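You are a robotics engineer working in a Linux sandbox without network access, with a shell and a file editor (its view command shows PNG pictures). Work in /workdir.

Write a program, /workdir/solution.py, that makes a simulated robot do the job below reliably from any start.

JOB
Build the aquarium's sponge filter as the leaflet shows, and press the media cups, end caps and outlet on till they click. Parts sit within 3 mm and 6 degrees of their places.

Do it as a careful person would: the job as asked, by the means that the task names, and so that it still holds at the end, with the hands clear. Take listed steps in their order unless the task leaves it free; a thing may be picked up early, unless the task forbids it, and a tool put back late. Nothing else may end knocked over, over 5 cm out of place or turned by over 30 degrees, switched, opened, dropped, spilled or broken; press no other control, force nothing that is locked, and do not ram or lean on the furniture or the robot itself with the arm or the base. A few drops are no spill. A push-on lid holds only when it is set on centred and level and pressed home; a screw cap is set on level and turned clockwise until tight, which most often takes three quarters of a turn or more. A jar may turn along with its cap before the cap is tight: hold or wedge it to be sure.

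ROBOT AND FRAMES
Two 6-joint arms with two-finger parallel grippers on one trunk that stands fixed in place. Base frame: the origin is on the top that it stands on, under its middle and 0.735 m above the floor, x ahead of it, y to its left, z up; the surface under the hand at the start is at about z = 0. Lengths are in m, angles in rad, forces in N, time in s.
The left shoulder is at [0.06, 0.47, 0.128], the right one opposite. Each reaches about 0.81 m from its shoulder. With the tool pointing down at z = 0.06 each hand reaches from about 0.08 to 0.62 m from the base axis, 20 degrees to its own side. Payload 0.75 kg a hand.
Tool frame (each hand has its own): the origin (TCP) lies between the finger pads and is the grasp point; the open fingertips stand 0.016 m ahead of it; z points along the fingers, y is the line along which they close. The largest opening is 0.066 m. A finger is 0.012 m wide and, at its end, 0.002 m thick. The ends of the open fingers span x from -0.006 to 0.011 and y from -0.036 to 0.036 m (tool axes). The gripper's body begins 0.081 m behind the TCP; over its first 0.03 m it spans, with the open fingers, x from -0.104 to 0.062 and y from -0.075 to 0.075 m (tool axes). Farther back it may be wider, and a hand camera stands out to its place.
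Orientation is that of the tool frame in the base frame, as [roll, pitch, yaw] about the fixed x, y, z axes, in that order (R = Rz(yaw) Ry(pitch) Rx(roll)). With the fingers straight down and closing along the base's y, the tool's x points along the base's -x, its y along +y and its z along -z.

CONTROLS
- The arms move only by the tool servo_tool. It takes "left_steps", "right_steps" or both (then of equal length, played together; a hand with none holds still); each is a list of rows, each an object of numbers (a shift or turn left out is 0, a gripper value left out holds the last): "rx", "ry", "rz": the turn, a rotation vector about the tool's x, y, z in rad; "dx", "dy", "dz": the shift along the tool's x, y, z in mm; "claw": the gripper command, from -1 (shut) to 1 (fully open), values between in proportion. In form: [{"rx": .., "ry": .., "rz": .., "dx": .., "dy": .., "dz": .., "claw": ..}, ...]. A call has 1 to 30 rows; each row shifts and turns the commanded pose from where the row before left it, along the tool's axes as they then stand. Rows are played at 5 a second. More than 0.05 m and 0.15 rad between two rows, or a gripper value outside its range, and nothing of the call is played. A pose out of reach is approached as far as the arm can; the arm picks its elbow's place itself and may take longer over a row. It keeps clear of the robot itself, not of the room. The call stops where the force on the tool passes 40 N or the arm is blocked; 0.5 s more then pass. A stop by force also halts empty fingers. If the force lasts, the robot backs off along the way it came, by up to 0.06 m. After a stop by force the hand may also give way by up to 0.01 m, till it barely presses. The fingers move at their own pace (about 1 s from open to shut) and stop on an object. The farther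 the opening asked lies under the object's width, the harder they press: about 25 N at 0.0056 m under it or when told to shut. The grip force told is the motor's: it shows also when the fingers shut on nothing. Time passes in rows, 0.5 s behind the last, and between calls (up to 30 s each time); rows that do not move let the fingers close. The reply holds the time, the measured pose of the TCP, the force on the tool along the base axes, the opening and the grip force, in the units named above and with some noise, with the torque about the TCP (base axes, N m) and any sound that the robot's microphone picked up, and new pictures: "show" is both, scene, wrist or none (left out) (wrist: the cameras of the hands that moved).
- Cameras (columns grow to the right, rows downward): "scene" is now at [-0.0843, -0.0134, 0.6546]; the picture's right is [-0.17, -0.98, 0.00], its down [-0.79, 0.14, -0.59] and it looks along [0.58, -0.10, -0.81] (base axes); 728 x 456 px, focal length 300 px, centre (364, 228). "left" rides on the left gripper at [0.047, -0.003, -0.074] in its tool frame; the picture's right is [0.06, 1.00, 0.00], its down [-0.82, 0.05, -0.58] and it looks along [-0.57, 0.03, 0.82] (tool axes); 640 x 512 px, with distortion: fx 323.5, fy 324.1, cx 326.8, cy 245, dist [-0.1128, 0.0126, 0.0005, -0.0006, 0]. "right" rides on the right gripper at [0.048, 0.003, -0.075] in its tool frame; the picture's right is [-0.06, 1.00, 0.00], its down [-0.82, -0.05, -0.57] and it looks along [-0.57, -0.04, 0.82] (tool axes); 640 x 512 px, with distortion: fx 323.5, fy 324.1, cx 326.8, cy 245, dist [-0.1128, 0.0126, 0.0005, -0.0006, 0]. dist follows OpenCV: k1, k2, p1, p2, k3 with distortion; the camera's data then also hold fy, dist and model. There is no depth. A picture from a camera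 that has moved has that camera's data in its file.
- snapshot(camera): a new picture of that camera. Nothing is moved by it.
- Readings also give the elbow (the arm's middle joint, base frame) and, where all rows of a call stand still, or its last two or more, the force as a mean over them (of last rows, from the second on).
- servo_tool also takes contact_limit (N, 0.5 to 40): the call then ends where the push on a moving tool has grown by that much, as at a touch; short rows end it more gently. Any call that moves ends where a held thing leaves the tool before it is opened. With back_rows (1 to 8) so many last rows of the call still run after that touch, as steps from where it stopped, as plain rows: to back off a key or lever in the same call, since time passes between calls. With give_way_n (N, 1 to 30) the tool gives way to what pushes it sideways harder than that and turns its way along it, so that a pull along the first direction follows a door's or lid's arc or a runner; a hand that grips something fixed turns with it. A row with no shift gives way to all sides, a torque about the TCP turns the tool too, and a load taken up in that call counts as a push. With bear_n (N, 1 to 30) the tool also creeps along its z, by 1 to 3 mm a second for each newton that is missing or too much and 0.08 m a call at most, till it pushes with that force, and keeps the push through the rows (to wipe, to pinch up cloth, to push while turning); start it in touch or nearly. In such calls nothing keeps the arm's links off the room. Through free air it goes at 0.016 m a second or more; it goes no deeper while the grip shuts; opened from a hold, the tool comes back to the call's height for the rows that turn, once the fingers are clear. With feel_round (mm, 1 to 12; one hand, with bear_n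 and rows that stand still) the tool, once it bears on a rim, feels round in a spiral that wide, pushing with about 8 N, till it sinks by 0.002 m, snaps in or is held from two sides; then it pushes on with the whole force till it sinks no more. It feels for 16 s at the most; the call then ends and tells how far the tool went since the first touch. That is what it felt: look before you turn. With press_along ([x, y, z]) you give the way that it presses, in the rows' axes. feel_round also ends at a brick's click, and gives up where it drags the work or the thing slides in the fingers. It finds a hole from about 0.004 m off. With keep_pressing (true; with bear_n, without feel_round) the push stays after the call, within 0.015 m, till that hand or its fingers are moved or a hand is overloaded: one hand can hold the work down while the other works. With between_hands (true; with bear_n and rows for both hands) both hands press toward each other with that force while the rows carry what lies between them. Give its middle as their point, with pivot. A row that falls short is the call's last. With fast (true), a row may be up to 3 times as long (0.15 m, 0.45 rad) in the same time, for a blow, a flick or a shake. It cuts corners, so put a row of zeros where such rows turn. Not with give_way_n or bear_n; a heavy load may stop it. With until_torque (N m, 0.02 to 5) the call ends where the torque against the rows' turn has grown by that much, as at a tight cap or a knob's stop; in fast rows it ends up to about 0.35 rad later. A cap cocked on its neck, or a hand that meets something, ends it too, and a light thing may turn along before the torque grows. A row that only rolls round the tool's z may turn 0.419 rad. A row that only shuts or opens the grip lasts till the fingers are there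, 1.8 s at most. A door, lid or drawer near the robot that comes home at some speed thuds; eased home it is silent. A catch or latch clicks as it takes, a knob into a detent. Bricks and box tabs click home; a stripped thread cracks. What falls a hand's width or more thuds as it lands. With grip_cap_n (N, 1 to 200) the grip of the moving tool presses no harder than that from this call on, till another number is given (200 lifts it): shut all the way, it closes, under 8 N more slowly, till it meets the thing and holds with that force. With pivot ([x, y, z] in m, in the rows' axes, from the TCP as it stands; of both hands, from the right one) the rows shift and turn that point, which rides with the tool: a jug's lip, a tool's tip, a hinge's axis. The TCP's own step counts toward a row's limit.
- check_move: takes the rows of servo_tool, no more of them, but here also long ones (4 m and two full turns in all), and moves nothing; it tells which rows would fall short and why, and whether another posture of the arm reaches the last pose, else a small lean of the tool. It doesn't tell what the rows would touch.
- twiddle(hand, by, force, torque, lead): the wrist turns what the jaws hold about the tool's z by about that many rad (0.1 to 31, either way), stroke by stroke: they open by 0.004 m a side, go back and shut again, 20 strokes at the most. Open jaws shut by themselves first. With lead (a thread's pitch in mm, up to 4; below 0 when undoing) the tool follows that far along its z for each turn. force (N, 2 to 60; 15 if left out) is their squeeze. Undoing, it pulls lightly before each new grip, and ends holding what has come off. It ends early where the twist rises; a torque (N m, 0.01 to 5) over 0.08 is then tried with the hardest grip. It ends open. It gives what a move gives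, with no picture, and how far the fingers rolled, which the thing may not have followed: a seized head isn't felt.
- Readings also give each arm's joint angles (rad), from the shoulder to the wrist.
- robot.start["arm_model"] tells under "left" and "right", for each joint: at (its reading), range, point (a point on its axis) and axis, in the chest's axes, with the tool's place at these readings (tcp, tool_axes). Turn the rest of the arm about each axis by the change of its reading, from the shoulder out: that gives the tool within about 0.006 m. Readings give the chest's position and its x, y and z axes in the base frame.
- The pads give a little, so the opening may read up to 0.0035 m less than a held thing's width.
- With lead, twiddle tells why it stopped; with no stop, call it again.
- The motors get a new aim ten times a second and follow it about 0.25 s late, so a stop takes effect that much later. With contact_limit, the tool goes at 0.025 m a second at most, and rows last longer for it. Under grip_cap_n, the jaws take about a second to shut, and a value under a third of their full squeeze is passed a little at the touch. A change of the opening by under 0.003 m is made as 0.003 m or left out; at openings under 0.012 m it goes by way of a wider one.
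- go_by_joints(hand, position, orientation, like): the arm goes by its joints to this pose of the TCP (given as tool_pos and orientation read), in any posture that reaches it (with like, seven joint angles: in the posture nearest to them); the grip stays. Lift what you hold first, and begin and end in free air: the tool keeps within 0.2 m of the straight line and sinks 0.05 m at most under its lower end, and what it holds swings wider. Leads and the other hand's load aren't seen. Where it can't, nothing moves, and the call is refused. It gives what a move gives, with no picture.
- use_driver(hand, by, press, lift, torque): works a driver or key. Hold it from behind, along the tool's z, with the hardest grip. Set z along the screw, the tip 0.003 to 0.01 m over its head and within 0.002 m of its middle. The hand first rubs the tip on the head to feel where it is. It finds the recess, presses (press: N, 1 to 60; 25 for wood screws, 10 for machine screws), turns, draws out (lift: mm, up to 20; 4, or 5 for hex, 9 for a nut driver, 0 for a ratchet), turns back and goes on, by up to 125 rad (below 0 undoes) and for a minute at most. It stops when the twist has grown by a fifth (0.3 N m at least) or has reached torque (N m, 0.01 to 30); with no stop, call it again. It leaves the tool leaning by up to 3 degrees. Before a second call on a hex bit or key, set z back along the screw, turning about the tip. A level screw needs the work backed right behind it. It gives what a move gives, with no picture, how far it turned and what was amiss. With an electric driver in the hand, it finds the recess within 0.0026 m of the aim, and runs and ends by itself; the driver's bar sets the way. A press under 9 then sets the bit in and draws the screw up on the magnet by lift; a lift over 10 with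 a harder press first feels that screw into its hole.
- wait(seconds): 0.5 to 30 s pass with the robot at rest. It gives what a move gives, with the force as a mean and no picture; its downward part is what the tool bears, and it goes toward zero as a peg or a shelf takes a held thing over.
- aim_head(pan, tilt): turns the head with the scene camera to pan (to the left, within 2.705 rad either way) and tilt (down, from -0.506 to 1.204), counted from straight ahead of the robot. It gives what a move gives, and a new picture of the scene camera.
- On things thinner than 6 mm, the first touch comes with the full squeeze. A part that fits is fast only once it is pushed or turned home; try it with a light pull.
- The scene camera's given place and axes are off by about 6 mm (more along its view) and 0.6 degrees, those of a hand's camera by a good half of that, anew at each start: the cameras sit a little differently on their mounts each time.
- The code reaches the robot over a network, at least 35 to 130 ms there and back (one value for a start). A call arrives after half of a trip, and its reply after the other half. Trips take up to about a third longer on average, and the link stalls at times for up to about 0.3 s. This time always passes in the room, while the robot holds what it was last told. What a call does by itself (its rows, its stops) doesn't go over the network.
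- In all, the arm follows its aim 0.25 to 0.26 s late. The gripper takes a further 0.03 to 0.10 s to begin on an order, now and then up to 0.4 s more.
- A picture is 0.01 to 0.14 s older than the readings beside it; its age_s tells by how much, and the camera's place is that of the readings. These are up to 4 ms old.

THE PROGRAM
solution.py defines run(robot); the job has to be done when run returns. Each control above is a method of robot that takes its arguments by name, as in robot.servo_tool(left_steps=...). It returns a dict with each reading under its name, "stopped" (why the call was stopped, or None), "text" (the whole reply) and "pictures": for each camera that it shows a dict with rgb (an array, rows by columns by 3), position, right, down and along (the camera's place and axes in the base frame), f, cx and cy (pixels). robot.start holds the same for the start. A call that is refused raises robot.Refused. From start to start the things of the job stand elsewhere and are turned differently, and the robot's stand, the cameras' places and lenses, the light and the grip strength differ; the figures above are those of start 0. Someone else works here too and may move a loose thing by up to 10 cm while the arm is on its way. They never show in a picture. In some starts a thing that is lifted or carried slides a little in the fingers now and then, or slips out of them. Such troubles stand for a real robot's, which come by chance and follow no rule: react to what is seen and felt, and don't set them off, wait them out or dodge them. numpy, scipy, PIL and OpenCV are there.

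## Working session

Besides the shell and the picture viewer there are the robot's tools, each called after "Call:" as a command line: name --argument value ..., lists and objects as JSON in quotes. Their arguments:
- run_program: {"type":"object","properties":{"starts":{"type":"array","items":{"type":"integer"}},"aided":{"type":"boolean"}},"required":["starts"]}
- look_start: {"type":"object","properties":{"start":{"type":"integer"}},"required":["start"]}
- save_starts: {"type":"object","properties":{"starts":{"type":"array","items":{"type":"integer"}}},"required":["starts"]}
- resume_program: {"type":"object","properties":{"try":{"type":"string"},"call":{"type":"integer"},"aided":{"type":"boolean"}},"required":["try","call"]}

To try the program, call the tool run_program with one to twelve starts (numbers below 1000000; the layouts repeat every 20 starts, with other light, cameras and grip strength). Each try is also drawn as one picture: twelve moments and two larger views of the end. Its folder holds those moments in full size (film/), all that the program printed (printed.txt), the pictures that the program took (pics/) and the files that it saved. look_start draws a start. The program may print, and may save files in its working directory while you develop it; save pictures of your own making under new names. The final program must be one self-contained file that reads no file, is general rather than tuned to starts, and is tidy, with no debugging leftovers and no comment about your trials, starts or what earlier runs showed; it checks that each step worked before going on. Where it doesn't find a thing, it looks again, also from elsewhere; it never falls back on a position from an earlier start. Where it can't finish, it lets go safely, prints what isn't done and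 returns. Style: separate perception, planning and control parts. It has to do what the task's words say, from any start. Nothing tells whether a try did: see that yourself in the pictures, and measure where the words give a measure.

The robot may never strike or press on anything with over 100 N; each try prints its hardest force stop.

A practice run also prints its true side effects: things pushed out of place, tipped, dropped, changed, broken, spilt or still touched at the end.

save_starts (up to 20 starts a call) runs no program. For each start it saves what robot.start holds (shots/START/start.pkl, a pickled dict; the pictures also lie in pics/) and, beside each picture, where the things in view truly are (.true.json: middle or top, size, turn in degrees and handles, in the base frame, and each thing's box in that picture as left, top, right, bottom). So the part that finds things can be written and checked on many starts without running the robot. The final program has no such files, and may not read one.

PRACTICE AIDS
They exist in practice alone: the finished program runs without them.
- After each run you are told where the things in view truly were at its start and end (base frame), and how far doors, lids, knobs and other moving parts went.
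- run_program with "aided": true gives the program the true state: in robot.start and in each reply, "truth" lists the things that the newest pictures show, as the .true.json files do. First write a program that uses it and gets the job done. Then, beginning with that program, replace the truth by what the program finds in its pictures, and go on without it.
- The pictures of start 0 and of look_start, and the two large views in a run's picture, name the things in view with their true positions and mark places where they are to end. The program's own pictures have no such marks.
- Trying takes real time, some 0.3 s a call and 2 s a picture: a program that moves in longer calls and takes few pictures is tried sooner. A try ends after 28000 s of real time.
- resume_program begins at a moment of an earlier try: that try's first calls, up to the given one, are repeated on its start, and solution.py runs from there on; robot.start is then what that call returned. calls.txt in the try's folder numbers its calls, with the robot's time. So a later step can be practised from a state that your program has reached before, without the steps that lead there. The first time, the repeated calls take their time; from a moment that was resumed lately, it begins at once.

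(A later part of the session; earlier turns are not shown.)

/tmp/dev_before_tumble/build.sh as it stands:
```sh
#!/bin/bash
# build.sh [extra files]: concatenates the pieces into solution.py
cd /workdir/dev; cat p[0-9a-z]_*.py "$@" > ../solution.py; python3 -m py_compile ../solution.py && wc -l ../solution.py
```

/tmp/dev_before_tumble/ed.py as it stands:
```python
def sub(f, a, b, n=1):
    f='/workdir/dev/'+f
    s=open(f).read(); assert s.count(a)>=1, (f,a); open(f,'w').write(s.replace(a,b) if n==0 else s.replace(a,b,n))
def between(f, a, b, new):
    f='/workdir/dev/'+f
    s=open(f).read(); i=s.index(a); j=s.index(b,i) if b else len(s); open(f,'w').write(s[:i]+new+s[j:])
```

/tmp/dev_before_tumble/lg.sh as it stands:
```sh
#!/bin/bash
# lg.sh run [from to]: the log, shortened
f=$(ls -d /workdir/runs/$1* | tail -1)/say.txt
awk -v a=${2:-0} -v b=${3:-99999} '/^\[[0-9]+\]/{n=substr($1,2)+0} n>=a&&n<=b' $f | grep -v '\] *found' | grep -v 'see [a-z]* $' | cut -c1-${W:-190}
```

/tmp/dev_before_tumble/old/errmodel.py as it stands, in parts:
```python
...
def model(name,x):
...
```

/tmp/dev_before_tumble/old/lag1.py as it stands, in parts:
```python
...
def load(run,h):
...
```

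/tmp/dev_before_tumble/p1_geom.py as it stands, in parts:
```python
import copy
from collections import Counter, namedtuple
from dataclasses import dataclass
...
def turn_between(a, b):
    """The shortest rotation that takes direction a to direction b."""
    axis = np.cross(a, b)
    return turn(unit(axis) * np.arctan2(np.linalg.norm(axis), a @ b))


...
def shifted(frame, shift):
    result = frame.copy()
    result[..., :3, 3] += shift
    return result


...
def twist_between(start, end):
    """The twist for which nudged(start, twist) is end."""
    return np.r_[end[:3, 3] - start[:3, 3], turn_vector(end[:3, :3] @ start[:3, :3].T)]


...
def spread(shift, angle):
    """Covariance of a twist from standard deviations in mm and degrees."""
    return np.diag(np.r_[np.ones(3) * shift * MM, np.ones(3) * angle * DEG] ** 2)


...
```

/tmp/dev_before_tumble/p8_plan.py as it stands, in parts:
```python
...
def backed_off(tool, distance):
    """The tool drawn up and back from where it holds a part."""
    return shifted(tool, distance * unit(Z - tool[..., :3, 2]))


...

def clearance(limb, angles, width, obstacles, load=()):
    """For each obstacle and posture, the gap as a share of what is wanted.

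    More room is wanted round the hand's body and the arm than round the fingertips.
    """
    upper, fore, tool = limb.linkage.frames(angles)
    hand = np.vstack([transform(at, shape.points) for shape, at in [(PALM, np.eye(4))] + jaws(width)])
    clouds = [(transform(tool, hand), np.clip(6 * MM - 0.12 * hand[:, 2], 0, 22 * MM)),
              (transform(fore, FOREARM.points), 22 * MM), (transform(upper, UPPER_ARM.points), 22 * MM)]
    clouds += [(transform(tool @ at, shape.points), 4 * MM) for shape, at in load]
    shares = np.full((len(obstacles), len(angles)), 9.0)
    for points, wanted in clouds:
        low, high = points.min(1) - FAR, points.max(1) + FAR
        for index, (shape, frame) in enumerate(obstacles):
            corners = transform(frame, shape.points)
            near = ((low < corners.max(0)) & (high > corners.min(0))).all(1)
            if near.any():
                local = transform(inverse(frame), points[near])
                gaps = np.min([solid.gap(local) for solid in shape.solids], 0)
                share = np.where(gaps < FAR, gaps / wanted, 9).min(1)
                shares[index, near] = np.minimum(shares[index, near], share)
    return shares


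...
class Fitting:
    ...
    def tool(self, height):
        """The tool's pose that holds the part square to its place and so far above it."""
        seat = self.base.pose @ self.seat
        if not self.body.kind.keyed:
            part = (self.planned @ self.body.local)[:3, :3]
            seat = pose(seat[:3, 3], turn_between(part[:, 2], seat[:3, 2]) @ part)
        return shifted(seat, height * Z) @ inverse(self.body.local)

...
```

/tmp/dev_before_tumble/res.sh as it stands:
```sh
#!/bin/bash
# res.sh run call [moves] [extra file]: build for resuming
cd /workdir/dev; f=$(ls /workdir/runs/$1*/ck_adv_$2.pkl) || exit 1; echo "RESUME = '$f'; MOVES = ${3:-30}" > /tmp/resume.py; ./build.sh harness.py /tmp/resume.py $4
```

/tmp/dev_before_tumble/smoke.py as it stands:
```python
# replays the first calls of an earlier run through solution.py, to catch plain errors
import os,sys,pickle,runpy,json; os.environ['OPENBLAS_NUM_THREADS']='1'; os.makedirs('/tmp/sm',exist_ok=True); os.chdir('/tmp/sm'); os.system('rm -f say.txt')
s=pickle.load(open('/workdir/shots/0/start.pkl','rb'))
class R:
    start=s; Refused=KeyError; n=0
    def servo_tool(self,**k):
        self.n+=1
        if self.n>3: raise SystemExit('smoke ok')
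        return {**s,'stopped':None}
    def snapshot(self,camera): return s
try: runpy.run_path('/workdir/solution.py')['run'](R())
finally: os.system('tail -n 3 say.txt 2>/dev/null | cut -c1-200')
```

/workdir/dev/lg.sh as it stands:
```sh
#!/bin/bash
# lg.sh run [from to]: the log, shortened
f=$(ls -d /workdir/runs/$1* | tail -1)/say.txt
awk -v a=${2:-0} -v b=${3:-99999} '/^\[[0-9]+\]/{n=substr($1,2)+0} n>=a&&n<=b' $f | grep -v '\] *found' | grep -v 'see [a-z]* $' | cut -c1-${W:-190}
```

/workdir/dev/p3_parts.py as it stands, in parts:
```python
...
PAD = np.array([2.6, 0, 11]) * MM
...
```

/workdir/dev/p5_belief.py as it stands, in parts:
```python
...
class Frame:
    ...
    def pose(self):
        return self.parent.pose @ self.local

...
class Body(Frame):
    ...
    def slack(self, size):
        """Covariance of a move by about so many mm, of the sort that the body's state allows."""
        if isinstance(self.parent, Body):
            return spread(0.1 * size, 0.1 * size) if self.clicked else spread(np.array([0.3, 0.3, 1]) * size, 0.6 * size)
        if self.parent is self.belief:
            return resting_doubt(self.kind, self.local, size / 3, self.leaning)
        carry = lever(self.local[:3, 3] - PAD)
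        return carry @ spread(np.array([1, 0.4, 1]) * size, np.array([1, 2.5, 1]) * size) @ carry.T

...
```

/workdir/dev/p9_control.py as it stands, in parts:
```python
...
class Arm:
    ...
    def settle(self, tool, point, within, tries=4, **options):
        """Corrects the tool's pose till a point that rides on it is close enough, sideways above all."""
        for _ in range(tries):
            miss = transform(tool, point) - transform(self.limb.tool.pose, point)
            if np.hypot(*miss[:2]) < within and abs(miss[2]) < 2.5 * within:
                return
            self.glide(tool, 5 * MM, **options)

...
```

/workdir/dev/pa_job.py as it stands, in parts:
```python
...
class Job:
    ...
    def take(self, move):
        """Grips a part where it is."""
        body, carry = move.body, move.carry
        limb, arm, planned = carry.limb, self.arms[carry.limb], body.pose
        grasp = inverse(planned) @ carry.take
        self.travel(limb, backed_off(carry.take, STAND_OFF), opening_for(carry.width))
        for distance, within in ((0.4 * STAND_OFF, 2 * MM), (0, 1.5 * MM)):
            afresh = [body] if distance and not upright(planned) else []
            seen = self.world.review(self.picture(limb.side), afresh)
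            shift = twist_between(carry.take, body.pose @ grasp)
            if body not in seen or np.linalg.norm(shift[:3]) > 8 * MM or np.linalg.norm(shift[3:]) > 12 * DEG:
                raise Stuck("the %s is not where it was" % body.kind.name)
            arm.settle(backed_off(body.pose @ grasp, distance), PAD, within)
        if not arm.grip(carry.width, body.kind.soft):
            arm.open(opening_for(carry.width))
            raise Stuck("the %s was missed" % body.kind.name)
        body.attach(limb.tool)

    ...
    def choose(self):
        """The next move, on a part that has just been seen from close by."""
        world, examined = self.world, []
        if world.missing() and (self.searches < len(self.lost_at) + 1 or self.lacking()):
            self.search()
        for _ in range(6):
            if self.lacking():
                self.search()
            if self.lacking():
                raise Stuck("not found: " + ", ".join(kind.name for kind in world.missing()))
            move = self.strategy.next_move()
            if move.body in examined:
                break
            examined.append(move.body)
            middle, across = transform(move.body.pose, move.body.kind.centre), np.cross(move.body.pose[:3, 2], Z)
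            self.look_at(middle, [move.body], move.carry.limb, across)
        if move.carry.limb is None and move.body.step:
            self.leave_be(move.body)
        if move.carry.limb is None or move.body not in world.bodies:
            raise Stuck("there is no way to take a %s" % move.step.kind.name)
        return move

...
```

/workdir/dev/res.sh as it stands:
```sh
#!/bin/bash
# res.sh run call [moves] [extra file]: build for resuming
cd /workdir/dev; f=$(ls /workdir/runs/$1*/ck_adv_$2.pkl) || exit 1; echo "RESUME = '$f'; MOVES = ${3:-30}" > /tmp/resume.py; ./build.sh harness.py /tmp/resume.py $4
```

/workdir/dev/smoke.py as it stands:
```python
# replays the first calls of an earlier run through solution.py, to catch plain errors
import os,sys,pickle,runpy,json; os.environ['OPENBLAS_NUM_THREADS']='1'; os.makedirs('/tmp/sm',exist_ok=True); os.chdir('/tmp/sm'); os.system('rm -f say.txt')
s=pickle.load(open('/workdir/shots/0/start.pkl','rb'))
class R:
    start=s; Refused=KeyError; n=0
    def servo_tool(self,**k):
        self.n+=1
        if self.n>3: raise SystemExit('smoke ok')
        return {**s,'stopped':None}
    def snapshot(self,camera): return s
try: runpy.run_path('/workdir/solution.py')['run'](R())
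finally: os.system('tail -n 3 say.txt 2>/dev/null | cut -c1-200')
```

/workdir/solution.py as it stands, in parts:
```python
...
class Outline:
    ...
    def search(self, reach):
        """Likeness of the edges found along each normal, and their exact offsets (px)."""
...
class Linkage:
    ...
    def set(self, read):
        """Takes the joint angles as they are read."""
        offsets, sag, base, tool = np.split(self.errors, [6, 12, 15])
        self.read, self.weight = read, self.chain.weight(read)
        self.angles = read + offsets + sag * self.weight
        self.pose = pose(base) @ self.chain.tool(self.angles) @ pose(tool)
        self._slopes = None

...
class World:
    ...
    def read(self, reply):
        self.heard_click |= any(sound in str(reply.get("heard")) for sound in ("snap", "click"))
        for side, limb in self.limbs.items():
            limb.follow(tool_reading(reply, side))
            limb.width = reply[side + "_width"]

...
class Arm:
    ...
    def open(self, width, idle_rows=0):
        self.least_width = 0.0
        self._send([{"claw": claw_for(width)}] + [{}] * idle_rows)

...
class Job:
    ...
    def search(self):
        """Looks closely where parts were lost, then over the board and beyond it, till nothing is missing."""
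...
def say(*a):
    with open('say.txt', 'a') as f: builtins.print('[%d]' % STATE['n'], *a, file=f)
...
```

View /tmp/a.png

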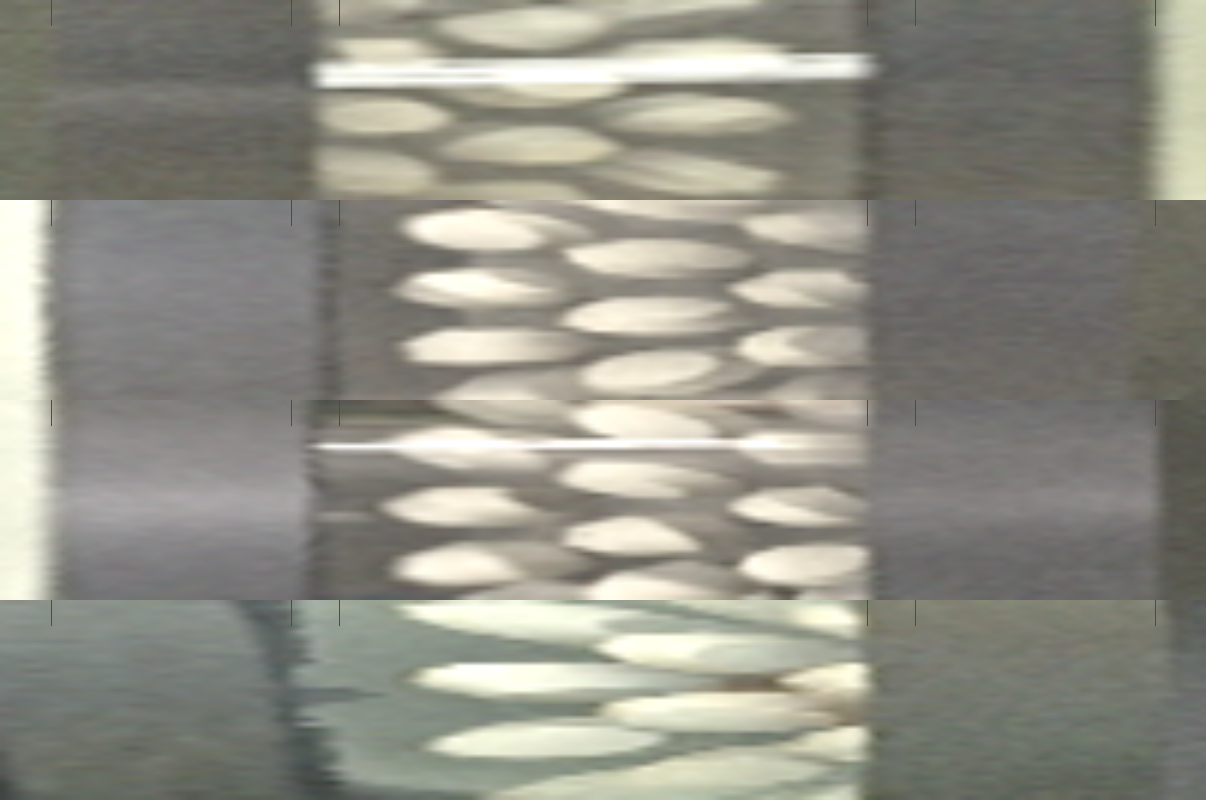

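```bash
cd /workdir/dev; cat > /tmp/e.py <<'EOF'
from ed import sub, between
sub('p8_plan.py', '''def clearance(limb,''', '''def rolled_like(kind, frame, model):
    """The pose of a round part, rolled about its axis to be most like another pose."""
    if kind.keyed:
        return frame
    return pose(frame[:3, 3], turn_between(model[:3, 2], frame[:3, 2]) @ model[:3, :3])


def clearance(limb,''')
between('p8_plan.py', '''        seat = self.base.pose @ self.seat
        if not self.body.kind.keyed:''', '''        return shifted(seat, height * Z)''', '''        seat = rolled_like(self.body.kind, self.base.pose @ self.seat, self.planned @ self.body.local)
''')
sub('pa_job.py', '''            shift = twist_between(carry.take, body.pose @ grasp)
''', '''            tool = rolled_like(body.kind, body.pose, planned) @ grasp
            shift = twist_between(carry.take, tool)
''')
sub('pa_job.py', "arm.settle(backed_off(body.pose @ grasp, distance), PAD, within)", "arm.settle(backed_off(tool, distance), PAD, within)")
EOF
PYTHONPATH=. python3 /tmp/e.py; ./res.sh 027_start114 141 5; python3 smoke.py
```

```text
2284 ../solution.py
[146]    refute right strainer False 361 misfit 0.61 share -0.03 [ 430. -149.   52.] 
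[146]    new spon [ 403. -339.   50.] t6 0.87/1.00 leaning 
[146]    new stra [ 449. -158.   50.] t3 0.82/0.94 leaning smoke ok
```

Call:
resume_program --try "027_start114" --call 141 --aided true

```text
start 114: the program ran to its end; ended at 769 s after 153 calls; force stops 0; side effects: none; picture: runs/028_start114/film.png
truly, at the start (base frame, m): strainer middle [0.432, 0.098, 0.052], turned 82.0 degrees; filter sponge middle [0.422, 0.334, 0.039], turned 98.0 degrees; strainer middle [0.272, -0.041, 0.052], turned -27.0 degrees; filter sponge middle [0.387, -0.338, 0.039], turned -26.0 degrees; lift tube middle [0.469, 0.055, 0.089], turned -90.0 degrees; media cup middle [0.324, 0.181, 0.032], turned -164.0 degrees; end cap middle [0.312, 0.355, 0.018], turned -157.0 degrees; media cup middle [0.452, -0.234, 0.032], turned 177.0 degrees; end cap middle [0.282, -0.312, 0.018], turned -170.0 degrees; outlet middle [0.372, -0.224, 0.022], turned 71.0 degrees; weighted filter foot middle [0.34, -0.015, 0.026], turned -90.0 degrees; work board middle [0.362, -0.015, 0.012], turned -90.0 degrees; leaflet middle [0.666, -0.027, 0.133], turned -91.0 degrees
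truly, at the end (base frame, m): strainer middle [0.335, 0.045, 0.111], turned 31.0 degrees; filter sponge middle [0.422, 0.334, 0.039], turned 98.0 degrees; strainer middle [0.336, -0.083, 0.111], turned 44.0 degrees; filter sponge middle [0.387, -0.338, 0.039], turned -26.0 degrees; lift tube middle [0.335, -0.019, 0.113], turned -107.0 degrees; media cup middle [0.336, -0.083, 0.056], turned 55.0 degrees; end cap middle [0.312, 0.355, 0.018], turned -157.0 degrees; media cup middle [0.334, 0.045, 0.056], turned -133.0 degrees; end cap middle [0.282, -0.312, 0.018], turned -170.0 degrees; outlet middle [0.253, -0.195, 0.021], turned 0.0 degrees; weighted filter foot middle [0.335, -0.019, 0.026], turned -89.0 degrees; work board middle [0.362, -0.015, 0.012], turned -90.0 degrees
not done: the sponge is not home on its place
not done: the sponge is not home on its place
not done: the end cap is not home on its place
not done: the end cap is not home on its place
not done: the outlet is not home on its place
```

```bash
cd /workdir/dev; W=170 ./lg.sh 028 | grep "TAKE\|CHECK\|TROUBLE\|new\|<<" | grep -v "not done" | head -30; ./res.sh 026_start110 62 4
```

```text
[145]    new cup [340. -82.  56.] t176 0.37/0.94 leaning cup [337, -84, 56] t180; cup [336, 45, 56] t0
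[145] TAKE cup right cost 2.2 slants 46 42 w 50 relay [340. -82.  56.] t176 cup [337, -84, 56] t180; cup [336, 45, 56] t0
[147]    new cup [338. -82.  55.] t176 0.49/0.78 leaning cup [337, -84, 56] t180; cup [336, 45, 56] t0
[166]    new cup [ 331. -232.   34.] t89 0.43/0.73  cup [328, -234, 34] t90; cup [336, 44, 56] t0
[166] TAKE cup right cost 1.1 slants 39 50 w 50  [ 331. -232.   34.] t89 cup [328, -234, 34] t90; cup [336, 44, 56] t0
[186]    << servo_tool None ['heard: snap']
[191] CHECK cup click True home True [-0.1  0.1  0.4 -0.1 -0.1  0. ] cup [336, -84, 56] t0; cup [336, 44, 56] t0; foot [336, -20, 26] t0
[196] TAKE tube right cost 0.8 slants 39 39 w 17  [471.  59.  89.] t0 tube [470, 56, 89] t0
[222] CHECK tube click False home True [-0.3 -0.1 -0.2 -0.3 -0.3  0. ] tube [337, -20, 113] t0; foot [336, -21, 26] t0
[227] TAKE stra left cost 0.4 slants 29 29 w 15  [432. 101.  52.] t0 strainer [432, 98, 52] t0; strainer [272, -41, 52] t0
[258] CHECK stra click False home True [-0.3 -0.2  0.8 -0.2 -0.2  0. ] strainer [335, 45, 111] t0; strainer [272, -41, 52] t0; foot [335, -19, 26] t0
[264] TAKE stra right cost 0.5 slants 29 29 w 15  [273. -39.  52.] t0 strainer [335, 45, 111] t0; strainer [272, -41, 52] t0
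[291] CHECK stra click False home True [-0.3  0.5  1.1 -0.3  0.   0. ] strainer [335, 45, 111] t0; strainer [336, -83, 111] t0; foot [335, -19, 26] t0
2284 ../solution.py
```

Call:
resume_program --try "026_start110" --call 62 --aided true

```text
start 110: the program ran to its end; ended at 509 s after 138 calls; force stops 0; side effects: none; picture: runs/029_start110/film.png
truly, at the start (base frame, m): strainer middle [0.342, 0.126, 0.052], turned 148.0 degrees; filter sponge middle [0.471, 0.303, 0.039], turned 54.0 degrees; strainer middle [0.487, -0.244, 0.052], turned 169.0 degrees; filter sponge middle [0.462, -0.346, 0.039], turned 152.0 degrees; lift tube middle [0.47, 0.055, 0.089], turned -90.0 degrees; media cup middle [0.49, 0.145, 0.032], turned -43.0 degrees; end cap middle [0.397, 0.316, 0.018], turned 115.0 degrees; media cup middle [0.486, -0.051, 0.032], turned 106.0 degrees; end cap middle [0.287, -0.317, 0.018], turned -132.0 degrees; outlet middle [0.42, -0.235, 0.021], turned 81.0 degrees; weighted filter foot middle [0.34, -0.015, 0.026], turned -90.0 degrees; work board middle [0.362, -0.015, 0.012], turned -90.0 degrees; leaflet middle [0.663, -0.128, 0.133], turned -89.0 degrees
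truly, at the end (base frame, m): strainer middle [0.337, 0.048, 0.111], turned -94.0 degrees; filter sponge middle [0.471, 0.303, 0.039], turned 54.0 degrees; strainer middle [0.338, -0.08, 0.111], turned -41.0 degrees; filter sponge middle [0.462, -0.346, 0.039], turned 152.0 degrees; lift tube middle [0.338, -0.016, 0.113], turned -113.0 degrees; media cup middle [0.338, -0.08, 0.056], turned -31.0 degrees; end cap middle [0.397, 0.316, 0.018], turned 115.0 degrees; media cup middle [0.338, 0.048, 0.056], turned 115.0 degrees; end cap middle [0.287, -0.317, 0.018], turned -132.0 degrees; outlet middle [0.42, -0.235, 0.021], turned 81.0 degrees; weighted filter foot middle [0.338, -0.016, 0.026], turned -90.0 degrees; work board middle [0.362, -0.015, 0.012], turned -90.0 degrees
not done: the sponge is not home on its place
not done: the sponge is not home on its place
not done: the end cap is not home on its place
not done: the end cap is not home on its place
not done: the outlet is not home on its place
```

```bash
cd /workdir/dev; W=170 ./lg.sh 029 | grep "TAKE\|CHECK\|TROUBLE\|new\|<<" | grep -v "not done" | head -30
```

```text
[65]    new cup [361. -78.  53.] t11 0.57/0.65 leaning cup [350, -79, 63] t18; cup [339, 48, 56] t0
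[67] TAKE cup right cost 0.4 slants 12 29 w 50  [352. -77.  62.] t18 cup [350, -79, 63] t18; cup [339, 48, 56] t0
[88]    << servo_tool None ['heard: snap']
[93] CHECK cup click True home True [-0.2  0.   0.2 -0.   0.1  0. ] cup [339, -80, 56] t0; cup [339, 48, 56] t0; foot [339, -16, 26] t0
[99] TAKE tube right cost 0.8 slants 39 39 w 17  [470.  59.  89.] t0 tube [469, 55, 89] t0
[124] CHECK tube click False home True [-0.1 -0.2 -0.5 -0.1  0.   0. ] tube [339, -17, 113] t0; foot [339, -17, 26] t0
[129] TAKE stra left cost 0.4 slants 30 29 w 15  [340. 129.  52.] t0 strainer [342, 126, 52] t0; strainer [487, -244, 52] t0
[162] CHECK stra click False home True [-0.3  0.1  0.2 -0.2 -0.   0. ] strainer [337, 49, 111] t0; strainer [487, -244, 52] t0; foot [338, -16, 26] t0
[169] TAKE stra right cost 0.4 slants 29 29 w 15  [ 491. -241.   52.] t0 strainer [337, 49, 111] t0; strainer [487, -244, 52] t0
[197] CHECK stra click False home True [-0.2  0.4  0.4 -0.   0.1  0. ] strainer [337, 48, 111] t0; strainer [338, -80, 111] t0; foot [338, -16, 26] t0
```

```bash
cd /workdir/dev; cat > /tmp/e.py <<'EOF'
from ed import sub, between
sub('p1_geom.py', 'import copy\n', '''"""Builds the twin sponge filter in the leaflet's order.

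Perception fits models of the parts to the edges in the pictures, and keeps one joint
estimate of the parts, the cameras and the arms' errors.  Planning chooses the arm, the hold,
the viewpoints and a free way.  Control makes up for the soft joints, sets each part on,
presses it home, and checks by sound and sight that it sits before it goes on.
"""

import copy
''')
EOF
PYTHONPATH=. python3 /tmp/e.py; ./build.sh; cat > lint.py <<'EOF'
import ast, re, collections
s = open('/workdir/solution.py').read(); t = ast.parse(s)
for i, l in enumerate(s.split('\n'), 1):
    if len(l) > 120 or l != l.rstrip(): print('long', i, l[:80])
words = collections.Counter(re.findall(r'[A-Za-z_]\w*', re.sub(r'""".*?"""', '', s, flags=re.S)))
names = set()
for n in ast.walk(t):
    if isinstance(n, (ast.FunctionDef, ast.ClassDef)): names.add(n.name)
    if isinstance(n, ast.alias): names.add(n.asname or n.name)
    if isinstance(n, ast.Name) and isinstance(n.ctx, ast.Store): names.add(n.id)
    if isinstance(n, ast.Attribute) and isinstance(n.ctx, ast.Store): names.add(n.attr)
print('once:', sorted(n for n in names if words[n] < 2))
for f in ast.walk(t):
    if isinstance(f, ast.FunctionDef):
        st = {n.id for n in ast.walk(f) if isinstance(n, ast.Name) and isinstance(n.ctx, ast.Store)} | {a.arg for a in f.args.args}
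        ld = {n.id for n in ast.walk(f) if isinstance(n, ast.Name) and isinstance(n.ctx, ast.Load)}
        if st - ld - {'_', 'self'}: print('unused in', f.name, st - ld - {'_', 'self'})
loaded = {n.attr for n in ast.walk(t) if isinstance(n, ast.Attribute) and isinstance(n.ctx, ast.Load)}
print('attrs never read:', {n.attr for n in ast.walk(t) if isinstance(n, ast.Attribute) and isinstance(n.ctx, ast.Store)} - loaded)
EOF
python3 lint.py; grep -n "#" ../solution.py | grep -v "====" | cut -c1-150; python3 smoke.py
```

```text
2179 ../solution.py
long 721             return spread(0.1 * size, 0.1 * size) if self.clicked else spread(np
once: ['__len__']
attrs never read: set()
28:# Geometry.  Poses are 4 x 4 matrices; a twist is (shift, turn).
118:# Models: every thing is a few convex solids of known size and colour.
121:# Paints as (brightness, greenness, blueness), counted from the board's: see shade().
357:# Perception, part 1: matching a model's outline to a picture.
605:# Perception, part 2: one Kalman filter for the poses of arms, cameras and things.
844:# Perception, part 3: finding things whose place is not known.
1009:# Perception, part 4: what is known about the robot and the things round it.
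1248:        # A missing part may be what hides a fitted one, so these are doubted only when nothing is missing.
1309:# Planning: how to hold a part, with which arm, from where to watch, and the way there.
1657:# Control, part 1: moving a soft arm exactly.
1778:# Control, part 2: the job, step by step.
1804:    # ---- moving
1832:    # ---- looking
1886:    # ---- handling
2056:    # ---- the course of the worksmoke ok
```

```bash
cd /workdir/dev; cat > /tmp/e.py <<'EOF'
from ed import sub, between
sub('p5_belief.py', '''        if isinstance(self.parent, Body):
            return spread(0.1 * size, 0.1 * size) if self.clicked else spread(np.array([0.3, 0.3, 1]) * size, 0.6 * size)
''', '''        if self.clicked:
            return spread(0.1 * size, 0.1 * size)
        if isinstance(self.parent, Body):
            return spread(np.array([0.3, 0.3, 1]) * size, 0.6 * size)
''')
sub('pa_job.py', "there is no way to take a %s", "there is no way to take the %s")
EOF
PYTHONPATH=. python3 /tmp/e.py; grep -n "clicked" p*_*.py | cut -c1-140; ./build.sh; python3 lint.py; python3 smoke.py
```

```text
p5_belief.py:115:        self.home = self.clicked = self.leaning = self.ends_told = False
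p5_belief.py:119:        if self.clicked:
p5_belief.py:131:        self.step, self.home, self.clicked, self.leaning = None, False, False, leaning
p7_world.py:118:        return body.clicked or any(aside == 0 and above > 0 for aside, above in offsets)
pa_job.py:222:        for force in self.PUSHES if step.clicks and not fitting.body.clicked else self.PUSHES[:2]:
pa_job.py:233:        move.body.clicked |= move.step.clicks and self.world.heard_click
pa_job.py:243:        height, tilt = (0.4, 0.4) if body.clicked else (3, 1.5)
pa_job.py:250:        down = body.clicked or any(seen) and world.sits(body, 2.5 * MM)
pa_job.py:251:        body.home = down and body.clicked == step.clicks and world.misfit(body, step)[3] < 4 * DEG
pa_job.py:256:        elif not body.clicked and self.presses[step] % 2 == 0:
2181 ../solution.py
once: ['__len__']
attrs never read: set()
smoke ok
```

Call:
run_program --starts '[200,201,202,203,204,205,206,207,208,209]'

```text
start 200: the program ran to its end; ended at 926 s after 384 calls; force stops 0; side effects: none; picture: runs/030_start200/film.png
truly, at the start (base frame, m): strainer middle [0.288, 0.119, 0.052], turned -114.0 degrees; filter sponge middle [0.346, 0.266, 0.039], turned -109.0 degrees; strainer middle [0.416, -0.15, 0.052], turned 152.0 degrees; filter sponge middle [0.386, -0.336, 0.039], turned 97.0 degrees; lift tube middle [0.469, 0.055, 0.089], turned -90.0 degrees; media cup middle [0.486, 0.121, 0.032], turned 167.0 degrees; end cap middle [0.44, 0.271, 0.018], turned 98.0 degrees; media cup middle [0.301, -0.163, 0.032], turned -56.0 degrees; end cap middle [0.293, -0.323, 0.018], turned -134.0 degrees; outlet middle [0.476, -0.123, 0.021], turned 94.0 degrees; weighted filter foot middle [0.34, -0.015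, 0.026], turned -90.0 degrees; work board middle [0.362, -0.015, 0.012], turned -90.0 degrees; leaflet middle [0.643, -0.093, 0.133], turned -89.0 degrees
truly, at the end (base frame, m): filter sponge middle [0.338, 0.049, 0.113], turned 44.0 degrees; filter sponge middle [0.337, -0.079, 0.113], turned -30.0 degrees; lift tube middle [0.337, -0.014, 0.113], turned -107.0 degrees; media cup middle [0.337, -0.078, 0.056], turned 142.0 degrees; end cap middle [0.338, 0.05, 0.152], turned 12.0 degrees; media cup middle [0.337, 0.05, 0.056], turned -28.0 degrees; end cap middle [0.337, -0.078, 0.152], turned 159.0 degrees; outlet middle [0.331, -0.014, 0.199], turned -89.0 degrees; weighted filter foot middle [0.337, -0.014, 0.026], turned -90.0 degrees; work board middle [0.362, -0.015, 0.012], turned -90.0 degrees

start 201: the program ran to its end; ended at 843 s after 354 calls; force stops 0; side effects: none; picture: runs/030_start201/film.png
truly, at the start (base frame, m): strainer middle [0.494, -0.144, 0.052], turned -117.0 degrees; filter sponge middle [0.422, 0.326, 0.039], turned -179.0 degrees; strainer middle [0.412, -0.146, 0.052], turned -29.0 degrees; filter sponge middle [0.341, -0.263, 0.039], turned -90.0 degrees; lift tube middle [0.469, 0.055, 0.089], turned -90.0 degrees; media cup middle [0.345, 0.153, 0.032], turned 41.0 degrees; end cap middle [0.372, 0.27, 0.018], turned -11.0 degrees; media cup middle [0.286, -0.163, 0.032], turned 108.0 degrees; end cap middle [0.437, -0.353, 0.018], turned 145.0 degrees; outlet middle [0.415, -0.1, 0.021], turned -3.0 degrees; weighted filter foot middle [0.339, -0.015, 0.026], turned -90.0 degrees; work board middle [0.362, -0.015, 0.012], turned -90.0 degrees; leaflet middle [0.658, 0.015, 0.133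], turned -93.0 degrees
truly, at the end (base frame, m): filter sponge middle [0.338, 0.047, 0.113], turned -25.0 degrees; filter sponge middle [0.337, -0.081, 0.113], turned 135.0 degrees; lift tube middle [0.338, -0.018, 0.113], turned -113.0 degrees; media cup middle [0.338, 0.047, 0.056], turned 22.0 degrees; end cap middle [0.337, -0.081, 0.152], turned 97.0 degrees; media cup middle [0.337, -0.081, 0.056], turned 70.0 degrees; end cap middle [0.338, 0.047, 0.152], turned 0.0 degrees; outlet middle [0.331, -0.018, 0.199], turned -88.0 degrees; weighted filter foot middle [0.338, -0.017, 0.026], turned -90.0 degrees; work board middle [0.362, -0.015, 0.012], turned -90.0 degrees

start 202: the program ran to its end; ended at 954 s after 388 calls; force stops 0; side effects: none; picture: runs/030_start202/film.png
truly, at the start (base frame, m): strainer middle [0.484, 0.12, 0.052], turned -166.0 degrees; filter sponge middle [0.36, 0.354, 0.039], turned -90.0 degrees; strainer middle [0.419, -0.113, 0.035], turned -39.0 degrees; filter sponge middle [0.398, -0.252, 0.039], turned -109.0 degrees; lift tube middle [0.469, 0.055, 0.089], turned -90.0 degrees; media cup middle [0.486, 0.19, 0.032], turned 39.0 degrees; end cap middle [0.323, 0.28, 0.018], turned -18.0 degrees; media cup middle [0.278, -0.239, 0.032], turned -164.0 degrees; end cap middle [0.461, -0.328, 0.018], turned 75.0 degrees; outlet middle [0.414, -0.082, 0.021], turned 94.0 degrees; weighted filter foot middle [0.339, -0.015, 0.026], turned -90.0 degrees; work board middle [0.362, -0.015, 0.012], turned -90.0 degrees; leaflet middle [0.654, 0.049, 0.133], turned -89.0 degrees
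truly, at the end (base frame, m): filter sponge middle [0.337, 0.05, 0.113], turned 29.0 degrees; filter sponge middle [0.339, -0.079, 0.113], turned 100.0 degrees; lift tube middle [0.338, -0.014, 0.113], turned -63.0 degrees; media cup middle [0.338, 0.049, 0.056], turned 25.0 degrees; end cap middle [0.338, 0.05, 0.152], turned 173.0 degrees; media cup middle [0.339, -0.079, 0.056], turned -13.0 degrees; end cap middle [0.338, -0.079, 0.152], turned -156.0 degrees; outlet middle [0.332, -0.014, 0.199], turned -89.0 degrees; weighted filter foot middle [0.338, -0.015, 0.026], turned -90.0 degrees; work board middle [0.362, -0.015, 0.012], turned -90.0 degrees
there is no free way for the right arm

start 203: the program ran to its end; ended at 900 s after 376 calls; force stops 0; side effects: none; picture: runs/030_start203/film.png
truly, at the start (base frame, m): strainer middle [0.416, 0.201, 0.052], turned 32.0 degrees; filter sponge middle [0.466, 0.369, 0.039], turned 167.0 degrees; strainer middle [0.454, -0.116, 0.052], turned -16.0 degrees; filter sponge middle [0.449, -0.242, 0.039], turned 113.0 degrees; lift tube middle [0.469, 0.155, 0.089], turned -90.0 degrees; media cup middle [0.484, 0.288, 0.032], turned -158.0 degrees; end cap middle [0.334, 0.361, 0.018], turned -105.0 degrees; media cup middle [0.28, -0.09, 0.032], turned -90.0 degrees; end cap middle [0.283, -0.215, 0.018], turned 91.0 degrees; outlet middle [0.48, -0.045, 0.021], turned -60.0 degrees; weighted filter foot middle [0.34, 0.085, 0.026], turned -90.0 degrees; work board middle [0.362, 0.085, 0.012], turned -90.0 degrees; leaflet middle [0.667, 0.064, 0.133], turned -90.0 degrees
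truly, at the end (base frame, m): filter sponge middle [0.338, 0.151, 0.113], turned 135.0 degrees; filter sponge middle [0.338, 0.022, 0.113], turned -96.0 degrees; lift tube middle [0.338, 0.087, 0.113], turned 91.0 degrees; media cup middle [0.338, 0.022, 0.056], turned 30.0 degrees; end cap middle [0.339, 0.151, 0.152], turned 106.0 degrees; media cup middle [0.339, 0.15, 0.056], turned -67.0 degrees; end cap middle [0.338, 0.022, 0.152], turned -8.0 degrees; outlet middle [0.332, 0.086, 0.199], turned -88.0 degrees; weighted filter foot middle [0.338, 0.086, 0.026], turned -90.0 degrees; work board middle [0.362, 0.085, 0.012], turned -90.0 degrees
the sponge has not stayed on

start 204: the program ran to its end; ended at 930 s after 376 calls; force stops 0; side effects: none; picture: runs/030_start204/film.png
truly, at the start (base frame, m): strainer middle [0.341, 0.175, 0.052], turned 12.0 degrees; filter sponge middle [0.445, 0.255, 0.039], turned -70.0 degrees; strainer middle [0.288, -0.217, 0.052], turned -66.0 degrees; filter sponge middle [0.447, -0.363, 0.039], turned 39.0 degrees; lift tube middle [0.47, 0.055, 0.089], turned -90.0 degrees; media cup middle [0.487, 0.116, 0.032], turned 84.0 degrees; end cap middle [0.288, 0.325, 0.018], turned -165.0 degrees; media cup middle [0.49, -0.123, 0.032], turned 73.0 degrees; end cap middle [0.516, -0.195, 0.018], turned 166.0 degrees; outlet middle [0.415, -0.078, 0.021], turned 72.0 degrees; weighted filter foot middle [0.34, -0.015, 0.026], turned -90.0 degrees; work board middle [0.362, -0.015, 0.012], turned -90.0 degrees; leaflet middle [0.664, -0.027, 0.133], turned -90.0 degrees
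truly, at the end (base frame, m): filter sponge middle [0.337, 0.049, 0.113], turned -83.0 degrees; filter sponge middle [0.338, -0.079, 0.113], turned 63.0 degrees; lift tube middle [0.337, -0.016, 0.113], turned -66.0 degrees; media cup middle [0.337, -0.08, 0.056], turned 84.0 degrees; end cap middle [0.337, 0.049, 0.152], turned -140.0 degrees; media cup middle [0.337, 0.048, 0.056], turned 99.0 degrees; end cap middle [0.338, -0.079, 0.152], turned -102.0 degrees; outlet middle [0.33, -0.016, 0.199], turned -88.0 degrees; weighted filter foot middle [0.337, -0.016, 0.026], turned -90.0 degrees; work board middle [0.362, -0.015, 0.012], turned -90.0 degrees

start 205: the program ran to its end; ended at 916 s after 385 calls; force stops 0; side effects: none; picture: runs/030_start205/film.png
truly, at the start (base frame, m): strainer middle [0.454, 0.146, 0.052], turned 77.0 degrees; filter sponge middle [0.317, 0.34, 0.039], turned -34.0 degrees; strainer middle [0.486, -0.224, 0.052], turned 41.0 degrees; filter sponge middle [0.373, -0.368, 0.039], turned 110.0 degrees; lift tube middle [0.469, 0.055, 0.089], turned -90.0 degrees; media cup middle [0.312, 0.139, 0.032], turned -70.0 degrees; end cap middle [0.404, 0.277, 0.018], turned -108.0 degrees; media cup middle [0.484, -0.154, 0.032], turned 25.0 degrees; end cap middle [0.31, -0.248, 0.018], turned 51.0 degrees; outlet middle [0.43, -0.024, 0.021], turned 153.0 degrees; weighted filter foot middle [0.34, -0.015, 0.026], turned -90.0 degrees; work board middle [0.362, -0.015, 0.012], turned -90.0 degrees; leaflet middle [0.652, 0.047, 0.133], turned -93.0 degrees
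truly, at the end (base frame, m): filter sponge middle [0.339, 0.05, 0.113], turned 95.0 degrees; filter sponge middle [0.338, -0.078, 0.113], turned -11.0 degrees; lift tube middle [0.338, -0.015, 0.113], turned -109.0 degrees; media cup middle [0.339, 0.05, 0.056], turned -83.0 degrees; end cap middle [0.339, 0.05, 0.152], turned -62.0 degrees; media cup middle [0.338, -0.078, 0.056], turned 137.0 degrees; end cap middle [0.338, -0.078, 0.152], turned -51.0 degrees; outlet middle [0.332, -0.015, 0.199], turned -88.0 degrees; weighted filter foot middle [0.338, -0.014, 0.026], turned -91.0 degrees; work board middle [0.362, -0.015, 0.012], turned -90.0 degrees

start 206: the program ran to its end; ended at 827 s after 357 calls; force stops 0; side effects: none; picture: runs/030_start206/film.png
truly, at the start (base frame, m): strainer middle [0.505, 0.16, 0.052], turned 109.0 degrees; filter sponge middle [0.448, 0.25, 0.039], turned -56.0 degrees; strainer middle [0.417, -0.039, 0.052], turned 65.0 degrees; filter sponge middle [0.354, -0.294, 0.039], turned 29.0 degrees; lift tube middle [0.469, 0.055, 0.089], turned -90.0 degrees; media cup middle [0.279, 0.16, 0.032], turned -90.0 degrees; end cap middle [0.445, 0.325, 0.018], turned 104.0 degrees; media cup middle [0.313, -0.176, 0.032], turned 142.0 degrees; end cap middle [0.514, -0.097, 0.018], turned -18.0 degrees; outlet middle [0.503, -0.039, 0.021], turned -56.0 degrees; weighted filter foot middle [0.339, -0.015, 0.026], turned -90.0 degrees; work board middle [0.362, -0.015, 0.012], turned -90.0 degrees; leaflet middle [0.655, 0.018, 0.133], turned -89.0 degrees
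truly, at the end (base frame, m): filter sponge middle [0.336, 0.052, 0.113], turned -83.0 degrees; filter sponge middle [0.337, -0.077, 0.113], turned -107.0 degrees; lift tube middle [0.337, -0.012, 0.113], turned -103.0 degrees; media cup middle [0.336, 0.052, 0.056], turned -87.0 degrees; end cap middle [0.336, 0.052, 0.152], turned -115.0 degrees; media cup middle [0.337, -0.076, 0.056], turned -84.0 degrees; end cap middle [0.337, -0.076, 0.152], turned -61.0 degrees; outlet middle [0.331, -0.012, 0.199], turned -88.0 degrees; weighted filter foot middle [0.336, -0.012, 0.026], turned -89.0 degrees; work board middle [0.362, -0.015, 0.012], turned -90.0 degrees

start 207: the program ran to its end; ended at 916 s after 392 calls; force stops 0; side effects: none; picture: runs/030_start207/film.png
truly, at the start (base frame, m): strainer middle [0.473, -0.139, 0.052], turned 60.0 degrees; filter sponge middle [0.368, 0.27, 0.039], turned -109.0 degrees; strainer middle [0.35, -0.167, 0.052], turned -177.0 degrees; filter sponge middle [0.389, -0.359, 0.039], turned -15.0 degrees; lift tube middle [0.469, 0.055, 0.089], turned -90.0 degrees; media cup middle [0.33, 0.168, 0.032], turned -133.0 degrees; end cap middle [0.448, 0.28, 0.018], turned -19.0 degrees; media cup middle [0.28, -0.19, 0.032], turned -90.0 degrees; end cap middle [0.478, -0.28, 0.018], turned -137.0 degrees; outlet middle [0.454, -0.084, 0.021], turned -80.0 degrees; weighted filter foot middle [0.34, -0.015, 0.026], turned -90.0 degrees; work board middle [0.362, -0.015, 0.012], turned -90.0 degrees; leaflet middle [0.665, 0.011, 0.133], turned -90.0 degrees
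truly, at the end (base frame, m): filter sponge middle [0.338, 0.048, 0.113], turned 27.0 degrees; filter sponge middle [0.338, -0.081, 0.113], turned -175.0 degrees; lift tube middle [0.338, -0.017, 0.113], turned -70.0 degrees; media cup middle [0.338, 0.047, 0.056], turned -134.0 degrees; end cap middle [0.338, 0.047, 0.152], turned 63.0 degrees; media cup middle [0.338, -0.081, 0.056], turned -88.0 degrees; end cap middle [0.338, -0.081, 0.152], turned -150.0 degrees; outlet middle [0.331, -0.017, 0.199], turned -89.0 degrees; weighted filter foot middle [0.338, -0.017, 0.026], turned -90.0 degrees; work board middle [0.362, -0.015, 0.012], turned -90.0 degrees

start 208: the program ran to its end; ended at 1063 s after 395 calls; force stops 0; side effects: none; picture: runs/030_start208/film.png
truly, at the start (base frame, m): strainer middle [0.306, 0.201, 0.052], turned -105.0 degrees; filter sponge middle [0.43, 0.285, 0.039], turned 177.0 degrees; strainer middle [0.495, -0.145, 0.052], turned -129.0 degrees; filter sponge middle [0.451, -0.276, 0.039], turned 24.0 degrees; lift tube middle [0.469, 0.055, 0.089], turned -90.0 degrees; media cup middle [0.464, 0.175, 0.032], turned 57.0 degrees; end cap middle [0.319, 0.312, 0.018], turned 49.0 degrees; media cup middle [0.352, -0.242, 0.032], turned 69.0 degrees; end cap middle [0.356, -0.371, 0.018], turned 113.0 degrees; outlet middle [0.438, -0.165, 0.021], turned 105.0 degrees; weighted filter foot middle [0.34, -0.015, 0.026], turned -90.0 degrees; work board middle [0.362, -0.015, 0.012], turned -90.0 degrees; leaflet middle [0.662, -0.003, 0.133], turned -89.0 degrees
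truly, at the end (base frame, m): filter sponge middle [0.337, 0.049, 0.113], turned 159.0 degrees; filter sponge middle [0.337, -0.079, 0.113], turned 43.0 degrees; lift tube middle [0.337, -0.016, 0.113], turned -63.0 degrees; media cup middle [0.337, -0.08, 0.056], turned 87.0 degrees; end cap middle [0.337, 0.048, 0.152], turned -155.0 degrees; media cup middle [0.337, 0.048, 0.056], turned -144.0 degrees; end cap middle [0.337, -0.08, 0.152], turned -169.0 degrees; outlet middle [0.331, -0.016, 0.199], turned -94.0 degrees; weighted filter foot middle [0.337, -0.016, 0.026], turned -90.0 degrees; work board middle [0.362, -0.015, 0.012], turned -90.0 degrees
the media cup is not where it was

start 209: the program ran to its end; ended at 936 s after 379 calls; force stops 0; side effects: none; picture: runs/030_start209/film.png
truly, at the start (base frame, m): strainer middle [0.512, 0.086, 0.052], turned -20.0 degrees; filter sponge middle [0.478, 0.248, 0.039], turned -173.0 degrees; strainer middle [0.311, 0.064, 0.02], turned 135.0 degrees; filter sponge middle [0.41, -0.365, 0.039], turned -54.0 degrees; lift tube middle [0.469, 0.005, 0.089], turned -90.0 degrees; media cup middle [0.298, 0.101, 0.032], turned 80.0 degrees; end cap middle [0.335, 0.192, 0.018], turned 93.0 degrees; media cup middle [0.473, -0.235, 0.032], turned -67.0 degrees; end cap middle [0.317, -0.301, 0.018], turned -91.0 degrees; outlet middle [0.425, -0.122, 0.021], turned 98.0 degrees; weighted filter foot middle [0.34, -0.065, 0.026], turned -90.0 degrees; work board middle [0.362, -0.065, 0.012], turned -90.0 degrees; leaflet middle [0.661, -0.078, 0.133], turned -89.0 degrees
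truly, at the end (base frame, m): filter sponge middle [0.337, 0.002, 0.113], turned 147.0 degrees; filter sponge middle [0.338, -0.127, 0.113], turned 143.0 degrees; lift tube middle [0.337, -0.063, 0.113], turned -92.0 degrees; media cup middle [0.337, 0.001, 0.056], turned 68.0 degrees; end cap middle [0.337, 0.001, 0.152], turned -66.0 degrees; media cup middle [0.338, -0.127, 0.056], turned -48.0 degrees; end cap middle [0.338, -0.127, 0.152], turned -31.0 degrees; outlet middle [0.331, -0.063, 0.199], turned -88.0 degrees; weighted filter foot middle [0.337, -0.063, 0.026], turned -90.0 degrees; work board middle [0.362, -0.065, 0.012], turned -90.0 degrees
```

```bash
cd /workdir; mkdir -p keep; cp solution.py keep/solution_030.py; rm -rf /tmp/dev_before_tumble; mkdir -p keep/dev030; cp dev/p*_*.py keep/dev030/; cd dev; cat > /tmp/t.py <<'EOF'
import glob, pickle, re
for d in sorted(glob.glob('/workdir/runs/02[346]_*')):
    L = open(d + '/say.txt').read().split('\n')
    idx = [i for i, l in enumerate(L) if 'CHECK outl' in l]
    if not idx: continue
    i = idx[-1]; t = [l for l in L[:i] if 'TAKE outl' in l][-1]
    seq = []
    for l in L[L.index(t):i + 1]:
        m = re.search(r'(sight|glide|lean \d+|CHECK).*?\[([-\d. e]+)\]', l[l.index(']') + 1:])
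        if m and len(m.group(2).split()) == 6: seq.append((m.group(1), float(m.group(2).split()[5])))
    log = pickle.load(open(d + '/log.pkl', 'rb')); tr = {}
    for _, _, o in log:
        for x in o.get('truth') or []: tr[x['name']] = x
    k = [k for k in tr['outlet'] if 'turn' in k][0]
    sights = [v for n, v in seq if n == 'sight']; leans = [v for n, v in seq if n.startswith('lean')]
    print(d[-8:], ' '.join(t.split()[3:11]), '| sight', sights[-1:], 'leans', leans, 'check', seq[-1][1], 'TRUE %.1f' % (tr['outlet'][k] - tr['weighted filter foot'][k]))
EOF
python3 /tmp/t.py | cut -c1-190
```

```text
Traceback (most recent call last):
  File "/tmp/t.py", line 14, in <module>
    k = [k for k in tr['outlet'] if 'turn' in k][0]
        ~~~~~~~~~~~~~~~~~~~~~~~~~~~~~~~~~~~~~~~~^^^
IndexError: list index out of range
```

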